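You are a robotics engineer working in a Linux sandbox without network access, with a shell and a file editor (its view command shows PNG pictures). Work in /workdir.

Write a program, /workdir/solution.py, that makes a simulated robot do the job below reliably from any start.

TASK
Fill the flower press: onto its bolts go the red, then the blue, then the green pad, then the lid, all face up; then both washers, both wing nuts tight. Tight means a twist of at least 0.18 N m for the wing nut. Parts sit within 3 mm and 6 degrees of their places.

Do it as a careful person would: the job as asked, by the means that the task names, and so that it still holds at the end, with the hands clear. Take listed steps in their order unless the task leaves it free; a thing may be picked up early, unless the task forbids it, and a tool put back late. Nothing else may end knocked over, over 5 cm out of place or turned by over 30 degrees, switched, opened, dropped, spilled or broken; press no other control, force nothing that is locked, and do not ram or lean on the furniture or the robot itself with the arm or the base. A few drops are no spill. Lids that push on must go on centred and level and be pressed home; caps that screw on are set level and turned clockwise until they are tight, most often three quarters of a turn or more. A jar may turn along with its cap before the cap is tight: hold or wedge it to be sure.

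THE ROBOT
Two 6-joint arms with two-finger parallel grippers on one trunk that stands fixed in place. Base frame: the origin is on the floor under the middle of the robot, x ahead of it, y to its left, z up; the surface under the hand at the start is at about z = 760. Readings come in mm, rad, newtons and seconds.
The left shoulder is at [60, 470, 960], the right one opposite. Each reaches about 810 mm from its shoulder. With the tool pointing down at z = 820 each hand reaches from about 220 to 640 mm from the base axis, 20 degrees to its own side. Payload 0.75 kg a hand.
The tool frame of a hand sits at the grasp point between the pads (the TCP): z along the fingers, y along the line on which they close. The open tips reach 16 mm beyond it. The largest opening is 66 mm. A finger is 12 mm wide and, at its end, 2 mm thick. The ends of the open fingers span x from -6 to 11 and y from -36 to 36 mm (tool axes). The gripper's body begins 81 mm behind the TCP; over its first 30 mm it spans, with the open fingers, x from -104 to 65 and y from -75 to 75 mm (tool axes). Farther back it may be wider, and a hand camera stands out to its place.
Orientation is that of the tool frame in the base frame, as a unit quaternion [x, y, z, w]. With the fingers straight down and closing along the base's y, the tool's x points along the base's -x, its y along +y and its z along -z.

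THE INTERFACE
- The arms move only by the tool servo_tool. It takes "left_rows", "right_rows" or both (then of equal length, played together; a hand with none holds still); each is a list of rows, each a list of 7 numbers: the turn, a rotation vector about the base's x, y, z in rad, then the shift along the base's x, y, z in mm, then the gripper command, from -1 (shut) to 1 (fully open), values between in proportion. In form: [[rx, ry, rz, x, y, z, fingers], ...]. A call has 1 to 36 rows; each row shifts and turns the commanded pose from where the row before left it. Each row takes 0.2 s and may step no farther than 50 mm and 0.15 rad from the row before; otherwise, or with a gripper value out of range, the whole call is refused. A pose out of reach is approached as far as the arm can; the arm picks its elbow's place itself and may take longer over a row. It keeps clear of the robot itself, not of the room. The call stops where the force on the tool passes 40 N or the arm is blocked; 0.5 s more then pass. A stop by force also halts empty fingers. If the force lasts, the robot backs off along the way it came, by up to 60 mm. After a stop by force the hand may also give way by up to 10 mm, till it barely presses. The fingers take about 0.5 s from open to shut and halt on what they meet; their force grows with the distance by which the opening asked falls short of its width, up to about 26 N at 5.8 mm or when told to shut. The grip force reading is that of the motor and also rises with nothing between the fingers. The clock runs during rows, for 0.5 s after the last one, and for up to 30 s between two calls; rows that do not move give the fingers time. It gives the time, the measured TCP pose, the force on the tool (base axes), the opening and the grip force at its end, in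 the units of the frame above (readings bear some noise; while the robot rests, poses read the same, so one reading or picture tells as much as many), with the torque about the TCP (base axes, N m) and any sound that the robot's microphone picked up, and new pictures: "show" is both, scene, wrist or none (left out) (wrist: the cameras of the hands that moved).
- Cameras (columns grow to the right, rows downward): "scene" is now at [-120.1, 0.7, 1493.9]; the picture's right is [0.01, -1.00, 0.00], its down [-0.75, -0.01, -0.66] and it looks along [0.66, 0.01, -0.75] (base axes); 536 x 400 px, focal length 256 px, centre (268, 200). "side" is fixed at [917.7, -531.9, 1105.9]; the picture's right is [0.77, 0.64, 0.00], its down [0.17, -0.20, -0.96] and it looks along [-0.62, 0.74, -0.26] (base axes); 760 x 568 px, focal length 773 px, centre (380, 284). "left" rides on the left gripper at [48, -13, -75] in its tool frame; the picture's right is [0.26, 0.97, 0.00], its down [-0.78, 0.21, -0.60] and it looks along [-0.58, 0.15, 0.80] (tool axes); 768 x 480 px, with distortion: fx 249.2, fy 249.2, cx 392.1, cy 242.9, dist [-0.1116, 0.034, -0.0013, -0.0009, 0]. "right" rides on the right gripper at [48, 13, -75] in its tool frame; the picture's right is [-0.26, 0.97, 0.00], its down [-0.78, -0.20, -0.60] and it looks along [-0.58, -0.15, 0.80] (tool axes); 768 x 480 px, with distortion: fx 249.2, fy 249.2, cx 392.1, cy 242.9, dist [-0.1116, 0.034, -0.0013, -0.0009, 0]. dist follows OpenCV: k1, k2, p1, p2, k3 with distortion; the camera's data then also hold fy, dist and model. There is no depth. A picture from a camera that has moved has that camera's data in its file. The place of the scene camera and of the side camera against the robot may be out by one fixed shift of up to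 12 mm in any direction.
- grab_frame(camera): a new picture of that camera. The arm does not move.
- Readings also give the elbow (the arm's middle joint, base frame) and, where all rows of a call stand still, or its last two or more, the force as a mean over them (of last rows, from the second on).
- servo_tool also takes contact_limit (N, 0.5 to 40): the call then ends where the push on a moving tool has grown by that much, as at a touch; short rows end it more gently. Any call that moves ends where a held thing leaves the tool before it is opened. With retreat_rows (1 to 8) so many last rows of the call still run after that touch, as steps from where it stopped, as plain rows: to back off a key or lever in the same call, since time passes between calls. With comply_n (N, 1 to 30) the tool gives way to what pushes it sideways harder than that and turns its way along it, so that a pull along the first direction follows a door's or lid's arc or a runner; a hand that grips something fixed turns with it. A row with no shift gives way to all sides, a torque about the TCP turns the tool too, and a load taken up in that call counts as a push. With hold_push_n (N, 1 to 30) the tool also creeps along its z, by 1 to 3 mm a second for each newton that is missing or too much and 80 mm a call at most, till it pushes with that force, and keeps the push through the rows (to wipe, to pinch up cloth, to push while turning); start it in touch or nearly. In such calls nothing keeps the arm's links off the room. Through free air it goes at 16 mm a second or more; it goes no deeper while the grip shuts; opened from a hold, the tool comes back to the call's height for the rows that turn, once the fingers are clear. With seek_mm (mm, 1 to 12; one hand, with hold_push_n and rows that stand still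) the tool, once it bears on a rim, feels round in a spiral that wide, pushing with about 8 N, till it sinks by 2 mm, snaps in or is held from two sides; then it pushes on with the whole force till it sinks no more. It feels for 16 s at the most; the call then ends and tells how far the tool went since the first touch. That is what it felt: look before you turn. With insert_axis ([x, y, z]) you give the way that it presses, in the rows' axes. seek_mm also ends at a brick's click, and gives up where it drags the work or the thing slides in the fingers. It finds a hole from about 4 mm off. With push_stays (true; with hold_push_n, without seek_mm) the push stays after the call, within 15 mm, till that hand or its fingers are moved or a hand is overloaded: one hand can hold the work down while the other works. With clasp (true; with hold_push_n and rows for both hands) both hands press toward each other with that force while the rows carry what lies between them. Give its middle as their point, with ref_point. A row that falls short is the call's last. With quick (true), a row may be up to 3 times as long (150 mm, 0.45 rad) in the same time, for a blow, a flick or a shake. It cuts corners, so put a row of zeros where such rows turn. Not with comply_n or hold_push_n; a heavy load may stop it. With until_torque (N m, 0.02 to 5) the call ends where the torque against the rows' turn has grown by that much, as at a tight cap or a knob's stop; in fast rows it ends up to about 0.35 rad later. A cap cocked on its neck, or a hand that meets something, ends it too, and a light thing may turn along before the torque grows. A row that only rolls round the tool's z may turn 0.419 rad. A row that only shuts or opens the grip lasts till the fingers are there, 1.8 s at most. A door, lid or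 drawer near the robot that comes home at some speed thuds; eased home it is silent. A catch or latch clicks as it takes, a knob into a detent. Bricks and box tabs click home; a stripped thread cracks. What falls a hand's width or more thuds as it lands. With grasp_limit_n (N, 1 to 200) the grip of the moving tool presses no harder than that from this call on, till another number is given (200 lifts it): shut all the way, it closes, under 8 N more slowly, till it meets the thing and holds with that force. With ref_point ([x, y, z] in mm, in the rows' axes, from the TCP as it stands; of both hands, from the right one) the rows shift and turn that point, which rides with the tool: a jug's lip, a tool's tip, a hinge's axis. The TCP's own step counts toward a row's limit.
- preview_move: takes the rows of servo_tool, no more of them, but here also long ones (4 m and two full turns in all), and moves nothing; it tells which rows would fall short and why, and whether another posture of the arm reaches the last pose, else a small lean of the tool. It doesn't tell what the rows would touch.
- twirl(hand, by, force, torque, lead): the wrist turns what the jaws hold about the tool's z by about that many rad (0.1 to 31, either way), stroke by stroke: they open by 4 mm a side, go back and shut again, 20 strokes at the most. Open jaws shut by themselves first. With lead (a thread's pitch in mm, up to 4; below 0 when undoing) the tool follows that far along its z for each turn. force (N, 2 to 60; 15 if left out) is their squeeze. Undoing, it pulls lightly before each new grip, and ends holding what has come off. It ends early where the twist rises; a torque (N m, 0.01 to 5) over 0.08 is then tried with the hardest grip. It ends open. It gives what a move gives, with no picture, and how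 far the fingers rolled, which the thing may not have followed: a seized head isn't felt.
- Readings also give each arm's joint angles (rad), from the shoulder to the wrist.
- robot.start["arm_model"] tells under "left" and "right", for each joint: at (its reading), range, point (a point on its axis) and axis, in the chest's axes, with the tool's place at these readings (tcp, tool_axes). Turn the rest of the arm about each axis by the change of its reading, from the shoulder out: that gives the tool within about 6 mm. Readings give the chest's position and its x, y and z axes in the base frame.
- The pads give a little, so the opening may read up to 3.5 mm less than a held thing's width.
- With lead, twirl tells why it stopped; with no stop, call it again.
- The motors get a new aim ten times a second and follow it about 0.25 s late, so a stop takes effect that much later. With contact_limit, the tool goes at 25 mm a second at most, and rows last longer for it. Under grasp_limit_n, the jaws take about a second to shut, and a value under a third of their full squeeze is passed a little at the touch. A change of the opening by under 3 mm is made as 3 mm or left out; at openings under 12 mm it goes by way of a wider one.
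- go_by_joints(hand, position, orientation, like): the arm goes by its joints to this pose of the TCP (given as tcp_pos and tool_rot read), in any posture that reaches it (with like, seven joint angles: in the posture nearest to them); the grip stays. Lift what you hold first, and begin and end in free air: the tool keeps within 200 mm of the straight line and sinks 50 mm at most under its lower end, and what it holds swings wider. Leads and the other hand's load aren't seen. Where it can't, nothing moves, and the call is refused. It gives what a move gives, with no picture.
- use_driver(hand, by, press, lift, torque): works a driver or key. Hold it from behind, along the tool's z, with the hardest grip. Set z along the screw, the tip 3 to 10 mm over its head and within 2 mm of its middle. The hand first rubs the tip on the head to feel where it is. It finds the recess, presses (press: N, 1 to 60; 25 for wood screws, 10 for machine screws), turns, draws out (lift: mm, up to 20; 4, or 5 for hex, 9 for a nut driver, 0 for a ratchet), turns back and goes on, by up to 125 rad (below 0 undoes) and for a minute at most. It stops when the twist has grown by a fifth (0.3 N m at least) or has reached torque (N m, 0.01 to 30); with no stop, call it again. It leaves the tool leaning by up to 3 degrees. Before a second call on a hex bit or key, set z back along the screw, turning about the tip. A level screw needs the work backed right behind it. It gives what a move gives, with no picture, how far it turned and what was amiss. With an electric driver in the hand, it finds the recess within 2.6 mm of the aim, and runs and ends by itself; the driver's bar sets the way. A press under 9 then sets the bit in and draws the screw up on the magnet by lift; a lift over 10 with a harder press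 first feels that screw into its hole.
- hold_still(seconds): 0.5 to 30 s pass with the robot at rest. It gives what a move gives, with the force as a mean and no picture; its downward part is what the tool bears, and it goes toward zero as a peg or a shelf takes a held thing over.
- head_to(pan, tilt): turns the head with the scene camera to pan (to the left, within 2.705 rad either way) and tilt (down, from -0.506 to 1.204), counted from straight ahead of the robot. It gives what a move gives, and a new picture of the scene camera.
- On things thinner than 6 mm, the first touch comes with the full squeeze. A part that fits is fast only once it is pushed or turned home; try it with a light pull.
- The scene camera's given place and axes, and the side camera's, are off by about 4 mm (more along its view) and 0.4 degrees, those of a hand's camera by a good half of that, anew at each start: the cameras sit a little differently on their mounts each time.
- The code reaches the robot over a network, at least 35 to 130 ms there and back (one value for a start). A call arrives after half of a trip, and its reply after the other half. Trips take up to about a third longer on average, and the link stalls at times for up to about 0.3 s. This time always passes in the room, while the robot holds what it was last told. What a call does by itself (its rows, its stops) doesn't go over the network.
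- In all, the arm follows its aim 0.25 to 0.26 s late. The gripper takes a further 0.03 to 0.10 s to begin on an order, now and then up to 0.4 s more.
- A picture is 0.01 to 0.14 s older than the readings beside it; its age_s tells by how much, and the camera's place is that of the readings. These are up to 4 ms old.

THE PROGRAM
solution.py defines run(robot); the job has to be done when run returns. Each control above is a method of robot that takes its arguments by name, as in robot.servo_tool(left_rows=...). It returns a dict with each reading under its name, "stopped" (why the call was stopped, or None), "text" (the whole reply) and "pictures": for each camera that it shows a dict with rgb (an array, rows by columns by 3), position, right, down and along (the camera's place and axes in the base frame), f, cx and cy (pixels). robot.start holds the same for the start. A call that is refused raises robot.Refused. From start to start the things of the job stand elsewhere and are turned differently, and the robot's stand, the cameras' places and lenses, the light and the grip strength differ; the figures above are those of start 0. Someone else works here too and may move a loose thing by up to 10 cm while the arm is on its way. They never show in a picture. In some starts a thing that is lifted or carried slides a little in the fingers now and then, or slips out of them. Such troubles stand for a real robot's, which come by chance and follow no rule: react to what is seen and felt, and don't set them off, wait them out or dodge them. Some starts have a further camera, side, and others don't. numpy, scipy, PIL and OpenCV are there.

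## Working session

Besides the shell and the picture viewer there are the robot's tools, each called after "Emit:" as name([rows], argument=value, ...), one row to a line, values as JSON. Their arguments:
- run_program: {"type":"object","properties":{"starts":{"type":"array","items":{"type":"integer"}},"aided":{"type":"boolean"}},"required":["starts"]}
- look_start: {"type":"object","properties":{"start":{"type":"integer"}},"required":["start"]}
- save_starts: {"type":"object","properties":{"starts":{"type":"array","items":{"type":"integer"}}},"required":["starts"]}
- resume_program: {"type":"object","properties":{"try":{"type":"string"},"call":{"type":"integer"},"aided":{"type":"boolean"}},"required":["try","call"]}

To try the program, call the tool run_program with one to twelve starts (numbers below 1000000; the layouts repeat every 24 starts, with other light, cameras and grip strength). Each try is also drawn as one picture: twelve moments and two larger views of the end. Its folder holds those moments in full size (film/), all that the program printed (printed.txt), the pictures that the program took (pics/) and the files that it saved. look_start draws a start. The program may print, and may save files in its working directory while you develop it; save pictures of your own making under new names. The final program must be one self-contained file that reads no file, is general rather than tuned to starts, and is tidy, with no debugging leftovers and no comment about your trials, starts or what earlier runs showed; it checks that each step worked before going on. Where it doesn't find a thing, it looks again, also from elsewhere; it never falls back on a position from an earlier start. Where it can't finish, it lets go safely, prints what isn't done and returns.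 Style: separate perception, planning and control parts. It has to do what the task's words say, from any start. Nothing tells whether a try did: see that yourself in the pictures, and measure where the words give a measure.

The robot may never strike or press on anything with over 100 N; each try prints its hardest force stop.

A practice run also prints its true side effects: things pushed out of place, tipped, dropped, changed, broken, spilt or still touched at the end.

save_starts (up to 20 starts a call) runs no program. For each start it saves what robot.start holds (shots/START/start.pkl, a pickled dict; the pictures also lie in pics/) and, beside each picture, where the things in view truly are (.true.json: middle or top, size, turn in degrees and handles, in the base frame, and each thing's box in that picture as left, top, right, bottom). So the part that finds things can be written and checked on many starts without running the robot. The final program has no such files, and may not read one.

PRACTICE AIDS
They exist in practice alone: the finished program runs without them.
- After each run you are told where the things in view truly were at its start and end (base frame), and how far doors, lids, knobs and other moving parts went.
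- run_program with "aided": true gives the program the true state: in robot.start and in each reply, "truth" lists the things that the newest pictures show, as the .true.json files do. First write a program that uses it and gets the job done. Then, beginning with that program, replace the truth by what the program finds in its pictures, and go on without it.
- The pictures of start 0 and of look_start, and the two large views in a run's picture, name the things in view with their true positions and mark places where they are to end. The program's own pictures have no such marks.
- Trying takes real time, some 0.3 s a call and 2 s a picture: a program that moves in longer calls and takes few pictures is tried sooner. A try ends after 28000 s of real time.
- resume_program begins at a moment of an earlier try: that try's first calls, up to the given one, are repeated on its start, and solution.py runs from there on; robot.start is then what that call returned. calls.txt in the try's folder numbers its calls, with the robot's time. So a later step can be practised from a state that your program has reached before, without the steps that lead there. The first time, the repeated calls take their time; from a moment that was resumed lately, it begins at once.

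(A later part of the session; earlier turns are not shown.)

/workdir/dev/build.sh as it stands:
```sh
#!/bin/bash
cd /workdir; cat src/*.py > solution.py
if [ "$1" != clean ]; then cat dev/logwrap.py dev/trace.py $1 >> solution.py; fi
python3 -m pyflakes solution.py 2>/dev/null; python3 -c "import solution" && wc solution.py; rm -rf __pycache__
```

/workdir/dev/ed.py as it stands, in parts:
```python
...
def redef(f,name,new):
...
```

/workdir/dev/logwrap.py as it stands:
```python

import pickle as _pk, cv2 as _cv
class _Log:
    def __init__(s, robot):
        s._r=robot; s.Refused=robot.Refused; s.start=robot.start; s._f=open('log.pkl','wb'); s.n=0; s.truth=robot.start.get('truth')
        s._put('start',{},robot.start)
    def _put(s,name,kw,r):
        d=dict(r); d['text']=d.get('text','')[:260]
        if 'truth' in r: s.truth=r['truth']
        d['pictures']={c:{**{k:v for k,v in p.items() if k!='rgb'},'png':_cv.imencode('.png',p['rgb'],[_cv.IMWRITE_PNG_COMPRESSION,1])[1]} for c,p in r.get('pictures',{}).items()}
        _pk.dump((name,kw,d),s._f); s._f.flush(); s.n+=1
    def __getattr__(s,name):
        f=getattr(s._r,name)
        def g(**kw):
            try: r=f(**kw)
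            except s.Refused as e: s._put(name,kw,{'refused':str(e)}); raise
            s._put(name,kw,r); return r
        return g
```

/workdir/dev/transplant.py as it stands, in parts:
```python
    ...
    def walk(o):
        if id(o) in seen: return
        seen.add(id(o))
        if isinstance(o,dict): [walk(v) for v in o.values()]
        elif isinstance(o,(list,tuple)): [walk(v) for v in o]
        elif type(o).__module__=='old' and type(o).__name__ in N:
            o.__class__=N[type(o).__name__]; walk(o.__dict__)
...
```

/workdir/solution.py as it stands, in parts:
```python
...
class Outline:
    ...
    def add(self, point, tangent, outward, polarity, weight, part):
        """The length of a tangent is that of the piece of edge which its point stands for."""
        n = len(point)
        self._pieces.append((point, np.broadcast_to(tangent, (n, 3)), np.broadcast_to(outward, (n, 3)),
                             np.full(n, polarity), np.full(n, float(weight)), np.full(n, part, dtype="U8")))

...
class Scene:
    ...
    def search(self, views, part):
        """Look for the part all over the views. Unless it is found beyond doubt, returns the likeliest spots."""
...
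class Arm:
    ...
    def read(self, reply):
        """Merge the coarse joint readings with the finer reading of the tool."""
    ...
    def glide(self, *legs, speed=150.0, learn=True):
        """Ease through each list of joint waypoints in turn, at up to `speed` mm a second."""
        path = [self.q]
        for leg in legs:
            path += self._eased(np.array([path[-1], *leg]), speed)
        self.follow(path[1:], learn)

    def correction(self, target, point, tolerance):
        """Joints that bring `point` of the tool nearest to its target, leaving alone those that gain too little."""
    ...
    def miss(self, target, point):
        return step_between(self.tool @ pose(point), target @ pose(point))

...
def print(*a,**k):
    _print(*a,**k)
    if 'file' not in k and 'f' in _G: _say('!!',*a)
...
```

View /workdir/viz/a.png

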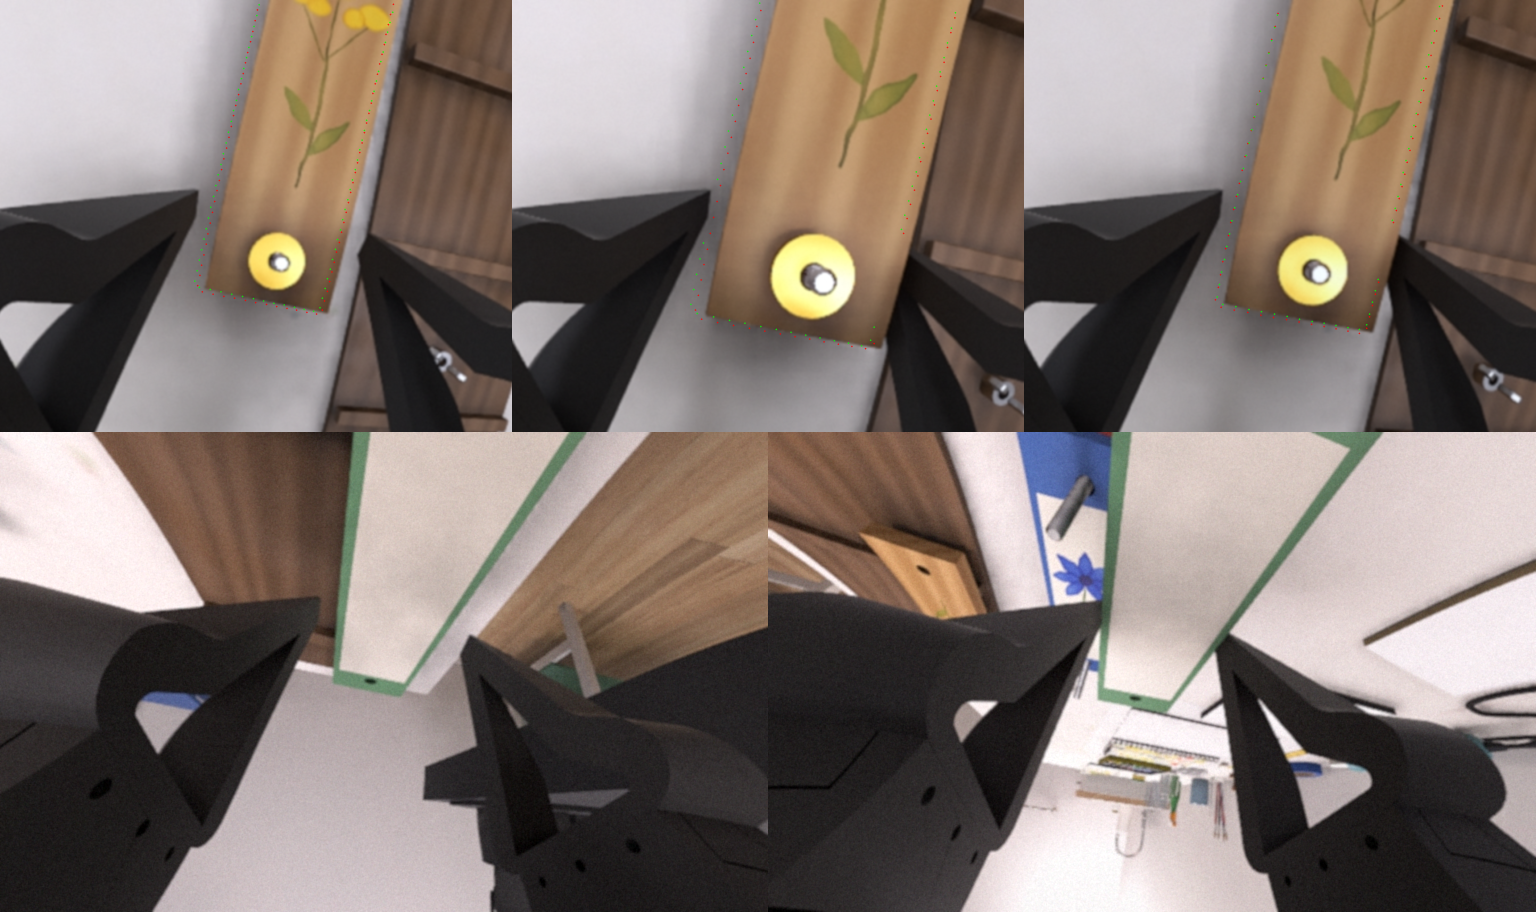

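```bash
cd /workdir; python3 - <<'E'
import sys; sys.path.insert(0,'dev'); from ed import *
redef('50','Arm.settle','''
    def settle(self, target, point, slide, lift, spin=0.015, tries=6):
        """Correct until `point` of the tool is that near to where the target pose puts it, with two more tries
        if a joint has jumped wide. Returns how far off it stays."""
        tolerance = np.array([slide, slide, lift, 0.015, 0.015, spin])
        for leniency in [1] * tries + [3, 3]:
            q = self.correction(target, point, tolerance)
            if (np.abs(self.miss(target, point)) < leniency * tolerance).all() or np.array_equal(q, self.q):
                break
            self.glide([q], speed=40)
        return np.linalg.norm(self.miss(target, point)[:3])
''')
E
dev/build.sh clean; python3 - <<'E'
import ast,re
s=open('/workdir/solution.py').read(); t=ast.parse(s)
names=set()
for n in ast.walk(t):
    if isinstance(n,(ast.FunctionDef,ast.ClassDef)): names.add(n.name)
    if isinstance(n,ast.Name) and isinstance(n.ctx,ast.Store): names.add(n.id)
    if isinstance(n,ast.Attribute) and isinstance(n.ctx,ast.Store): names.add(n.attr)
print('used once:',[n for n in names if len(re.findall(r'\b%s\b'%n,s))<2])
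print('longest line',max(map(len,s.split('\n'))))
print([l for l in s.split('\n') if re.search(r'open\(|pickle|truth|aided|debug|trial|TODO|print\(|start \d|earlier',l)])
E
sed -n 1,400p solution.py | sed -n 22,215p
```

```text
  2902  17324 145975 solution.py
used once: ['run']
longest line 139
['            print("Setback in \'%s\': %s" % (name, setback))', '    print("Not done: " + "; ".join(name for name, _ in steps) if steps else "The press is filled and both wing nuts are tight.")']

# ======================================================================================
# Geometry
# ======================================================================================

DEG = np.pi / 180
X_AXIS, Y_AXIS, UP = np.eye(3)


def unit(v):
    v = np.asarray(v, float)
    return v / np.maximum(np.linalg.norm(v, axis=-1, keepdims=True), 1e-12)


def wrap(angle, period=2 * np.pi):
    return (angle + period / 2) % period - period / 2


def skew(v):
    return np.array([[0, -v[2], v[1]], [v[2], 0, -v[0]], [-v[1], v[0], 0]], float)


def circle(n):
    angle = (np.arange(n) + 0.5) * 2 * np.pi / n
    return np.stack([np.cos(angle), np.sin(angle), np.zeros(n)], 1)


def turn(rotvec):
    return cv2.Rodrigues(np.asarray(rotvec, float))[0]


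def rotvec_of(matrix):
    w = np.array([matrix[2, 1] - matrix[1, 2], matrix[0, 2] - matrix[2, 0], matrix[1, 0] - matrix[0, 1]]) / 2
    sine, cosine = np.linalg.norm(w), (np.trace(matrix) - 1) / 2
    if cosine < -0.9:
        return Rotation.from_matrix(matrix).as_rotvec()
    return w * (np.arctan2(sine, cosine) / sine if sine > 1e-9 else 1.0)


def pose(position=(0, 0, 0), rotation=None):
    T = np.eye(4)
    T[:3, 3] = position
    if rotation is not None:
        T[:3, :3] = rotation
    return T


def level_pose(x, y, z, yaw):
    return pose((x, y, z), turn(UP * yaw))


def invert(T):
    return pose(-T[:3, :3].T @ T[:3, 3], T[:3, :3].T)


def apply(T, points):
    return np.asarray(points, float) @ T[:3, :3].T + T[:3, 3]


def shifted(T, by):
    return pose(T[:3, 3] + by, T[:3, :3])


def hinged(T, point, rotvec):
    """T turned about a point, both given in its own frame."""
    return T @ pose(point, turn(rotvec)) @ pose(-point)


def yaw_of(T):
    return np.arctan2(T[1, 0], T[0, 0])


def angle_between(a, b):
    return float(np.arccos(np.clip(unit(a) @ unit(b), -1, 1)))


def nudged(T, step):
    """T shifted by step[:3] and turned about its own origin by step[3:], both in base axes."""
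    return pose(T[:3, 3] + step[:3], turn(step[3:]) @ T[:3, :3])


def step_between(A, B):
    """The step that nudges A onto B."""
    return np.concatenate([B[:3, 3] - A[:3, 3], rotvec_of(B[:3, :3] @ A[:3, :3].T)])


def carried_step(lever):
    """Matrix that maps a body's step at one point to its step at a point `lever` away."""
    M = np.eye(6)
    M[:3, 3:] = -skew(lever)
    return M


def spread(slide, lift, tilt, spin):
    """Covariance of a pose step, from standard deviations in mm and rad."""
    return np.diag(np.array([slide, slide, lift, tilt, tilt, spin], float) ** 2)


def tilt_of(T):
    return angle_between(T[:3, 2], UP)


def flat_distance(a, b):
    return np.linalg.norm((np.asarray(a) - b)[..., :2], axis=-1)


def azimuth_of(v):
    return np.arctan2(v[1], v[0])


def ramp(value, zero, one):
    return np.clip((value - zero) / (one - zero), 0, 1)

JOINTS = [0, 1, 3, 4, 5, 6]         # the entries of a seven-angle reading that move
LIMIT_CARE = np.array([1, 0.15, 1, 1, 1, 1])        # the shoulder's command stays off its limit, as the arm sags toward it


class Kinematics:
    """One arm. Joint angles are as read; `offsets` and the shift `stand` turn read poses into true ones."""

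    def __init__(self, start, side):
        model, chest = start["arm_model"][side], np.array(start["chest position"])
        self.limits = np.array(model["range"])[JOINTS]
        self.offsets, self.stand = np.zeros(6), np.zeros(3)
        self._set_home(unit(np.array(model["axis"])[JOINTS]), np.array(model["point"])[JOINTS] + chest,
                       pose(model["tcp"] + chest, Rotation.from_matrix(np.array(model["tool_axes"]).T).as_matrix()))
        self._set_home(*self._chain(-np.array(model["at"])[JOINTS]))
        self.shoulder, elbow, wrist = self._points[[1, 2, 4]]
        self._links = elbow - self.shoulder, wrist - elbow
        self._length = np.linalg.norm(self._links, axis=1).sum()
        self._wrist_in_tool = apply(invert(self._home), wrist)
        self.sense = -np.sign(self._axes[5] @ self._home[:3, 2])        # 1 if the last joint turns anticlockwise

    def _set_home(self, axes, points, tool):
        self._axes, self._points, self._home = axes, points, tool

    def _chain(self, q):
        R, t, axes, points = np.eye(3), np.zeros(3), np.empty((6, 3)), np.empty((6, 3))
        for i in range(6):
            axes[i], points[i] = R @ self._axes[i], R @ self._points[i] + t
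            R = R @ turn(self._axes[i] * q[i])
            t = points[i] - R @ self._points[i]
        return axes, points, pose(t, R) @ self._home

    def read_tool(self, q):
        return self._chain(q)[2]

    def tool(self, q):
        return shifted(self._chain(q + self.offsets)[2], self.stand)

    def _to_wrist(self, tool):
        return apply(tool, self._wrist_in_tool) - self.stand - self.shoulder

    def slack(self, tool):
        """How much farther the arm could stretch."""
        return self._length - np.linalg.norm(self._to_wrist(tool))

    def jacobian(self, q, point):
        axes, points, _ = self._chain(q + self.offsets)
        return np.vstack([np.cross(axes, point - self.stand - points).T, axes.T])

    def solve(self, tool, margin=0.06):
        """Joint angles for a true tool pose (elbow up, wrist bent down), or None."""
        a = self._axes
        wrist = self._to_wrist(tool)
        ahead = unit(np.cross(a[1], UP))
        upper, fore = (np.linalg.norm(link) for link in self._links)
        upper_rise, fore_rise = (np.arctan2(link[2], link @ ahead) for link in self._links)
        cosine = (wrist @ wrist - upper ** 2 - fore ** 2) / (2 * upper * fore)
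        if not -0.95 < cosine < np.cos(0.3):
            return None
        bend = np.arccos(cosine)
        rise = np.arctan2(wrist[2], np.hypot(*wrist[:2])) + np.arctan2(fore * np.sin(bend), upper + fore * cosine)
        q = np.zeros(6)
        q[0] = wrap(np.arctan2(wrist[1], wrist[0]) - np.arctan2(ahead[1], ahead[0])) * np.sign(a[0, 2])
        q[1] = upper_rise - rise
        q[2] = wrap(bend - upper_rise + fore_rise)
        rest = (turn(a[0] * q[0]) @ turn(a[1] * q[1]) @ turn(a[2] * q[2])).T @ tool[:3, :3] @ self._home[:3, :3].T
        frame = np.array([a[3], a[4], np.cross(a[3], a[4])])
        rest = frame @ rest @ frame.T
        q[3] = np.arctan2(rest[1, 0], -rest[2, 0])
        q[4] = np.arccos(np.clip(rest[0, 0], -1, 1))
        q[5] = np.arctan2(rest[0, 1], rest[0, 2]) * np.sign(a[5] @ a[3])
        q -= self.offsets
        within_limits = (np.minimum(q - self.limits[:, 0], self.limits[:, 1] - q) > margin * LIMIT_CARE).all()
        return q if within_limits and q[4] > 0.22 and abs(q[3]) < 2.3 else None


# ======================================================================================
# Perception 1: the shapes of the parts (origin in the middle of the underside, z up)
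# ======================================================================================

TABLE_Z = 760.0
BOARD_Z, RACK_Z = 766.0, 773.0      # the drying board's floor and the top of its battens
```

```bash
cd /workdir; sed -n 1,144p src/20_shapes.py; sed -n 185,251p src/20_shapes.py; sed -n 327,409p src/20_shapes.py
```

```text
# ======================================================================================
# Perception 1: the shapes of the parts (origin in the middle of the underside, z up)
# ======================================================================================

TABLE_Z = 760.0
BOARD_Z, RACK_Z = 766.0, 773.0      # the drying board's floor and the top of its battens
SLAB_LENGTH, SLAB_WIDTH = 180.0, 50.0
PAD_HEIGHT, LID_HEIGHT, BASE_HEIGHT = 9.0, 12.0, 14.0
PAPER_LENGTH, PAPER_WIDTH = 132.2, 42.1
BOLT_X, BOLT_RADIUS, BOLT_TOP = 74.0, 3.0, 68.6
HOLE_RADIUS = 4.0
WASHER_RADIUS, WASHER_HEIGHT, WASHER_BORE = 10.0, 7.0, 3.35
HUB_RADIUS, HUB_HEIGHT, HUB_BORE = 6.5, 9.1, 3.35
WING = np.array([(5.0, 1.0), (10.7, 3.1), (17.0, 12.4), (15.2, 17.0), (13.0, 18.0), (8.4, 15.9), (5.0, 8.0)])
WING_TIP = 2
WING_THICKNESS = 3.2

# What an edge is expected to look like from its inner to its outer side.
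ANY, DARK_INSIDE, BRIGHT_INSIDE = 0, 1, -1


class Outline:
    """Sample points on the visible edges of a shape."""

    FIELDS = ("point", "tangent", "outward", "polarity", "weight", "part")

    def __init__(self):
        self._pieces = []

    def add(self, point, tangent, outward, polarity, weight, part):
        """The length of a tangent is that of the piece of edge which its point stands for."""
        n = len(point)
        self._pieces.append((point, np.broadcast_to(tangent, (n, 3)), np.broadcast_to(outward, (n, 3)),
                             np.full(n, polarity), np.full(n, float(weight)), np.full(n, part, dtype="U8")))

    def line(self, a, b, spacing, outward, polarity, weight, part):
        n = max(1, round(np.linalg.norm(b - a) / spacing))
        self.add(a + (b - a) * ((np.arange(n) + 0.5) / n)[:, None], (b - a) / n, outward, polarity, weight, part)

    def arc(self, centre, radius, polarity, weight, part, keep=None):
        n = round(2 * np.pi * radius / 1.4)
        radial = circle(n)
        if keep is not None:
            radial = radial[keep(radial)]
        self.add(centre + radius * radial, radial @ skew(-UP) * 1.4, radial, polarity, weight, part)

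    def cylinder_sides(self, eye, foot, radius, low, high, part):
        toward = (eye - foot) * [1, 1, 0]
        distance = np.linalg.norm(toward)
        if distance > 1.5 * radius and high - low > 0.5:
            for side in (-1, 1):
                radial = turn(UP * side * np.arccos(radius / distance)) @ (toward / distance)
                edge = foot + radius * radial
                self.line(edge + UP * low, edge + UP * high, 2.0, radial, ANY, 1.0, part)

    def ring(self, eye, solid, bore):
        foot, radius, toward = solid.foot, solid.radius, eye - solid.foot
        for z, face_shows in ((0, toward[2] < 0), (solid.height, toward[2] > solid.height)):
            self.arc(foot + UP * z, radius, ANY, 0.3 if face_shows else 1.0, "crease" if face_shows else "rim",
                     lambda radial: radial @ toward > radius)
            if face_shows:
                self.arc(foot + UP * z, radius, ANY, 1.0, "rim", lambda radial: radial @ toward < radius)
                self.arc(foot + UP * z, bore, ANY, 1.0, "hole")
        self.cylinder_sides(eye, foot, radius, 0, solid.height, "side")

    def prism(self, eye, solid, spacing, weight, part):
        corners, normals = solid.corners, solid.normals[2:]
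        end_shows, side_shows = np.split(solid.normals @ eye > solid.offsets, [2])
        for i, normal in enumerate(normals):
            a, b = corners[i], corners[(i + 1) % len(corners)]
            for lift, end_normal, shows in zip((0, solid.depth), solid.normals, end_shows):
                if shows and side_shows[i]:
                    self.line(a + lift, b + lift, spacing, normal, ANY, 0.4 * weight, "crease")
                elif shows or side_shows[i]:
                    self.line(a + lift, b + lift, spacing, normal if shows else end_normal, ANY,
                              weight if shows else 0.6 * weight, part)
            if side_shows[i] != side_shows[i - 1]:
                self.line(a, a + solid.depth, spacing, unit(normal + normals[i - 1]), ANY, 0.6 * weight, part)

    def done(self):
        for name, column in zip(self.FIELDS, zip(*self._pieces)):
            setattr(self, name, np.concatenate(column))
        return self

    def select(self, keep):
        for name in self.FIELDS:
            setattr(self, name, getattr(self, name)[keep])
        return self


class Prism:
    """A convex polygon drawn out along `depth`."""

    def __init__(self, corners, depth):
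        self.corners, self.depth = corners, depth
        sides = unit(np.cross(np.roll(corners, -1, 0) - corners, depth))
        sides *= np.sign(sides[0] @ (corners[0] - corners.mean(0)))
        self.normals = np.vstack([-unit(depth), unit(depth), sides])
        self.offsets = (self.normals * np.vstack([corners[0], corners[0] + depth, corners])).sum(1)
        self.hull = np.vstack([corners, corners + depth])

    @classmethod
    def board(cls, length, width, low, high, x=0.0, y=0.0):
        corners = np.array([[1, 1, 0], [-1, 1, 0], [-1, -1, 0], [1, -1, 0]]) * [length, width, 0] / 2
        return cls(corners + [x, y, low], UP * (high - low))

    def hides(self, eye, points):
        """For each point: does the sight line from the eye pass through this solid before it gets there?"""
        slope = (points - eye) @ self.normals.T
        slope[np.abs(slope) < 1e-9] = 1e-9
        at = (self.offsets - 0.05 - self.normals @ eye) / slope
        return np.where(slope < 0, at, 0).max(1) < np.where(slope > 0, at, 1).min(1)

    def gap(self, points):
        """At most the distance of each point from this solid; negative inside."""
        return (points @ self.normals.T - self.offsets).max(1)


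class Cylinder:
    def __init__(self, foot, radius, height):
        self.foot, self.radius, self.height = foot, radius, height
        self.hull = np.vstack([foot + circle(18) * radius + UP * z for z in (0, height)])

    def hides(self, eye, points):
        ray, eye = points - eye, eye - self.foot
        ray[np.abs(ray) < 1e-9] = 1e-9
        a, b, c = (ray[:, :2] ** 2).sum(1), ray[:, :2] @ eye[:2], eye[:2] @ eye[:2] - (self.radius - 0.05) ** 2
        root = np.sqrt(np.maximum(b * b - a * c, 0))
        low, high = np.sort([(0.05 - eye[2]) / ray[:, 2], (self.height - 0.05 - eye[2]) / ray[:, 2]], 0)
        return np.maximum((-b - root) / a, np.maximum(low, 0)) < np.minimum((-b + root) / a, np.minimum(high, 1))

    def gap(self, points):
        x, y, z = (points - self.foot).T
        return np.maximum(np.hypot(x, y) - self.radius, np.maximum(-z, z - self.height))


def shell(solid):
    """Points at most 9 mm apart all over the box that holds a solid."""
    low, high = solid.hull.min(0), solid.hull.max(0)
    grid = np.array(list(itertools.product(*(np.linspace(a, b, int((b - a) / 9) + 2) for a, b in zip(low, high)))))
    return grid[(np.isclose(grid, low) | np.isclose(grid, high)).any(1)]


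    def leans(self):
        """Some ways in which a small part can lean on something."""
        return [self.resting(yaw * DEG, tip * DEG) for yaw in range(0, 360, 15) for tip in (30, 60)]

    def freedom(self, T):
        """Covariance of a pose that was matched as resting at T."""
        return spread(3, 0.15, 0.002, 0.1)


class Slab(Shape):
    """A pad, with a paper window in a coloured frame, or the wooden lid with its painted sprig.
    Only on the top do more than `least_print` of the points in `field` show the `print_colour`."""

    def __init__(self, colour):
        self.colour, self.paper = colour, colour != "wood"
        self.height, self.print_colour, self.least_print = (PAD_HEIGHT, "paper", 0.3) if self.paper else (LID_HEIGHT, "sprig", 0.04)
        self.solids = [Prism.board(SLAB_LENGTH, SLAB_WIDTH, 0, self.height)]
        self.middle = UP * self.height
        along = (-84, -78, -72, 72, 78, 84) if self.paper else np.linspace(-84, 84, 15)
        self.face = np.array([(x, y, self.height) for x in along for y in (-19, -11, 11, 19)])
        self.field = np.array([(x, y, self.height) for x in range(-45, 46, 3) for y in range(-15, 16, 3)])

    def turned_over(self, T):
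        return T @ pose(self.middle, turn(X_AXIS * np.pi))

    def outline(self, eye):
        out, top_shows = Outline(), eye[2] > self.height / 2
        out.prism(eye, self.solids[0], 4.0, 1.0, "side")
        for x in (-BOLT_X, BOLT_X):
            out.arc(self.middle * top_shows + X_AXIS * x, HOLE_RADIUS, ANY, 1.0, "hole")
        if self.paper and top_shows:
            window = Prism.board(PAPER_LENGTH, PAPER_WIDTH, self.height, self.height + 1)
            for a, b, normal in zip(window.corners, np.roll(window.corners, -1, 0), window.normals[2:]):
                out.line(a, b, 4.0, normal, BRIGHT_INSIDE, 1.0, "paper")
        return out.done()


class Bolt(Shape):
    """One bolt, in the frame of the press; it is bare from the height `seat` up."""

    size, least_support = 4 * BOLT_RADIUS, 0.4

    def __init__(self, x):
        self.foot, self.seat, self.washer = X_AXIS * x, BASE_HEIGHT, None
        self.tip = self.foot + UP * BOLT_TOP
        self.solids = [Cylinder(self.foot, BOLT_RADIUS, BOLT_TOP)]

    def add_washer(self):
        self.washer = Cylinder(self.foot + UP * self.seat, WASHER_RADIUS, WASHER_HEIGHT)
        self.solids.append(self.washer)
        self.seat += WASHER_HEIGHT

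    def add_nut(self):
        self.solids.append(Cylinder(self.foot + UP * self.seat, *WING.max(0)))

    def trace(self, out, eye):
        out.cylinder_sides(eye, self.foot, BOLT_RADIUS, self.seat + 1, BOLT_TOP - 1, "bolt")
        out.arc(self.tip - UP * 0.3, BOLT_RADIUS - 0.3, ANY, 1.0, "tip", lambda radial: radial @ (eye - self.foot) < 0)
        if self.washer:
            out.ring(eye, self.washer, WASHER_BORE)
        return out

    def outline(self, eye):
        out = self.trace(Outline(), eye).done()
        return out.select((out.part == "tip") | ~self.hides(eye, out.point))


        roll = np.append(np.zeros(3), 0.15 * T[:3, 2])
        return spread(3, 0.3, 0.02, 0.1) + np.outer(roll, roll)


class Rack(Shape):
    """The drying board. Slabs lie on its battens at the `places`; the `bays` between them have room for small parts."""

    size = 410.0
    solids = [Prism.board(size, 136, 0, BOARD_Z - TABLE_Z)] + [
        Prism.board(8, 136, 0, RACK_Z - TABLE_Z, x) for x in (-159, -55, 55, 159)]
    places = np.array([(x, y, RACK_Z - TABLE_Z) for x in (-107, 107) for y in (-39, 39)])
    bays = np.array([(x, y, BOARD_Z - TABLE_Z) for x in (-107, 0, 107) for y in (-28, 0, 28)])

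    def outline(self, eye):
        out = Outline()
        out.prism(eye, self.solids[0], 6.0, 1.0, "side")
        return out.done()


class Stand(Shape):
    """The plate that carries the robot's arms, in the base frame."""

    solids = [Prism.board(370, 1300, 0, 840)]


FULL_OPENING = 66.0
FINGERTIP = np.array([3.0, 0.0, 15.8])      # between the tips, in the tool's frame
# Cuts through a finger: place along the tool's z, half width, inner and outer side beyond the opening.
FINGER_CUTS = np.array([(FINGERTIP[2], 4.7, 0.1, 3), (-45, 23.3, 4.8, 21), (-55, 30, 5.5, 29), (-81, 26, 7, 40)])


def finger_corners(cuts, opening, side):
    return np.array([(FINGERTIP[0] + sx * half, side * (opening / 2 + y), z)
                     for z, half, inner, outer in cuts for sx in (-1, 1) for y in (inner, outer)])


class OpenFingers(Shape):
    """The edges of the fingers' ends that their own camera sees, in the tool's frame."""

    size = FULL_OPENING
    EDGES = np.array([[(8.89, 2.88, 13.48), (13.07, 11.08, -6.52), (1, 1, 0.5)],
                      [(7.6, -0.18, 14.98), (-0.2, -0.18, 14.98), (0, 0, 1)],
                      [(-1.71, -0.03, 13.48), (-15.91, 3.85, -26.52), (-1, -1, 0)]])

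    def outline(self, eye):
        out = Outline()
        for side in (-1, 1):
            for a, b, outward in self.EDGES * [1, side, 1]:
                gap = Y_AXIS * side * FULL_OPENING / 2
                out.line(a + gap, b + gap, 1.5, outward, DARK_INSIDE, 1.0, "finger")
        return out.done()


class Gripper(Shape):
    """A hand in its tool's frame; `skin` holds points all over it."""

    size = 240.0
    BODY = [Prism.board(56, 150, -100, -71, 2), Prism.board(30, 56, -95, -64, 51),
            Prism.board(60, 60, -150, -86, -76), Prism.board(80, 64, -230, -100, -5)]
    BODY_CORNERS = np.vstack([solid.hull for solid in BODY])

    def __init__(self, opening):
        profile = np.array([(FINGERTIP[0] + sx * FINGER_CUTS[i, 1], 0, FINGER_CUTS[i, 0])
                            for i, sx in ((0, -1), (0, 1), (2, 1), (3, 1), (3, -1), (2, -1))])
        self.solids = self.BODY + [Prism(profile + Y_AXIS * side * opening / 2, Y_AXIS * side * 12) for side in (-1, 1)]
        cuts = np.concatenate([np.linspace(a, b, n) for a, b, n in zip(FINGER_CUTS, FINGER_CUTS[1:], (17, 3, 5))])
        skin = []
        for side in (-1, 1):
            sections = finger_corners(cuts, opening, side).reshape(-1, 4, 3)
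            skin += [np.linspace(sections[:, a], sections[:, b], n).reshape(-1, 3)
                     for a, b, n in ((0, 2, 7), (1, 3, 7), (0, 1, 3), (2, 3, 3))]
        self.skin = np.vstack(skin + [shell(solid) for solid in self.BODY])


@functools.lru_cache(maxsize=None)
def gripper(opening):
    return Gripper(opening)


class Sweep(Shape):
    """The room that a hand takes while it turns a nut on the press, about the bolt's foot."""

    solids = [Cylinder(UP * low, radius, 300) for low, radius in ((60, 48), (110, 82), (145, 116))]
```

```bash
cd /workdir; cp solution.py dev/solution_067.py; ls -d runs/*_start23[0-9] runs/*_start24[12] shots/23[0-9] shots/24[12] 2>/dev/null; md5sum solution.py
```

```text
94b3f8572237bd1aa84f5aa9d3bfffe4  solution.py
```

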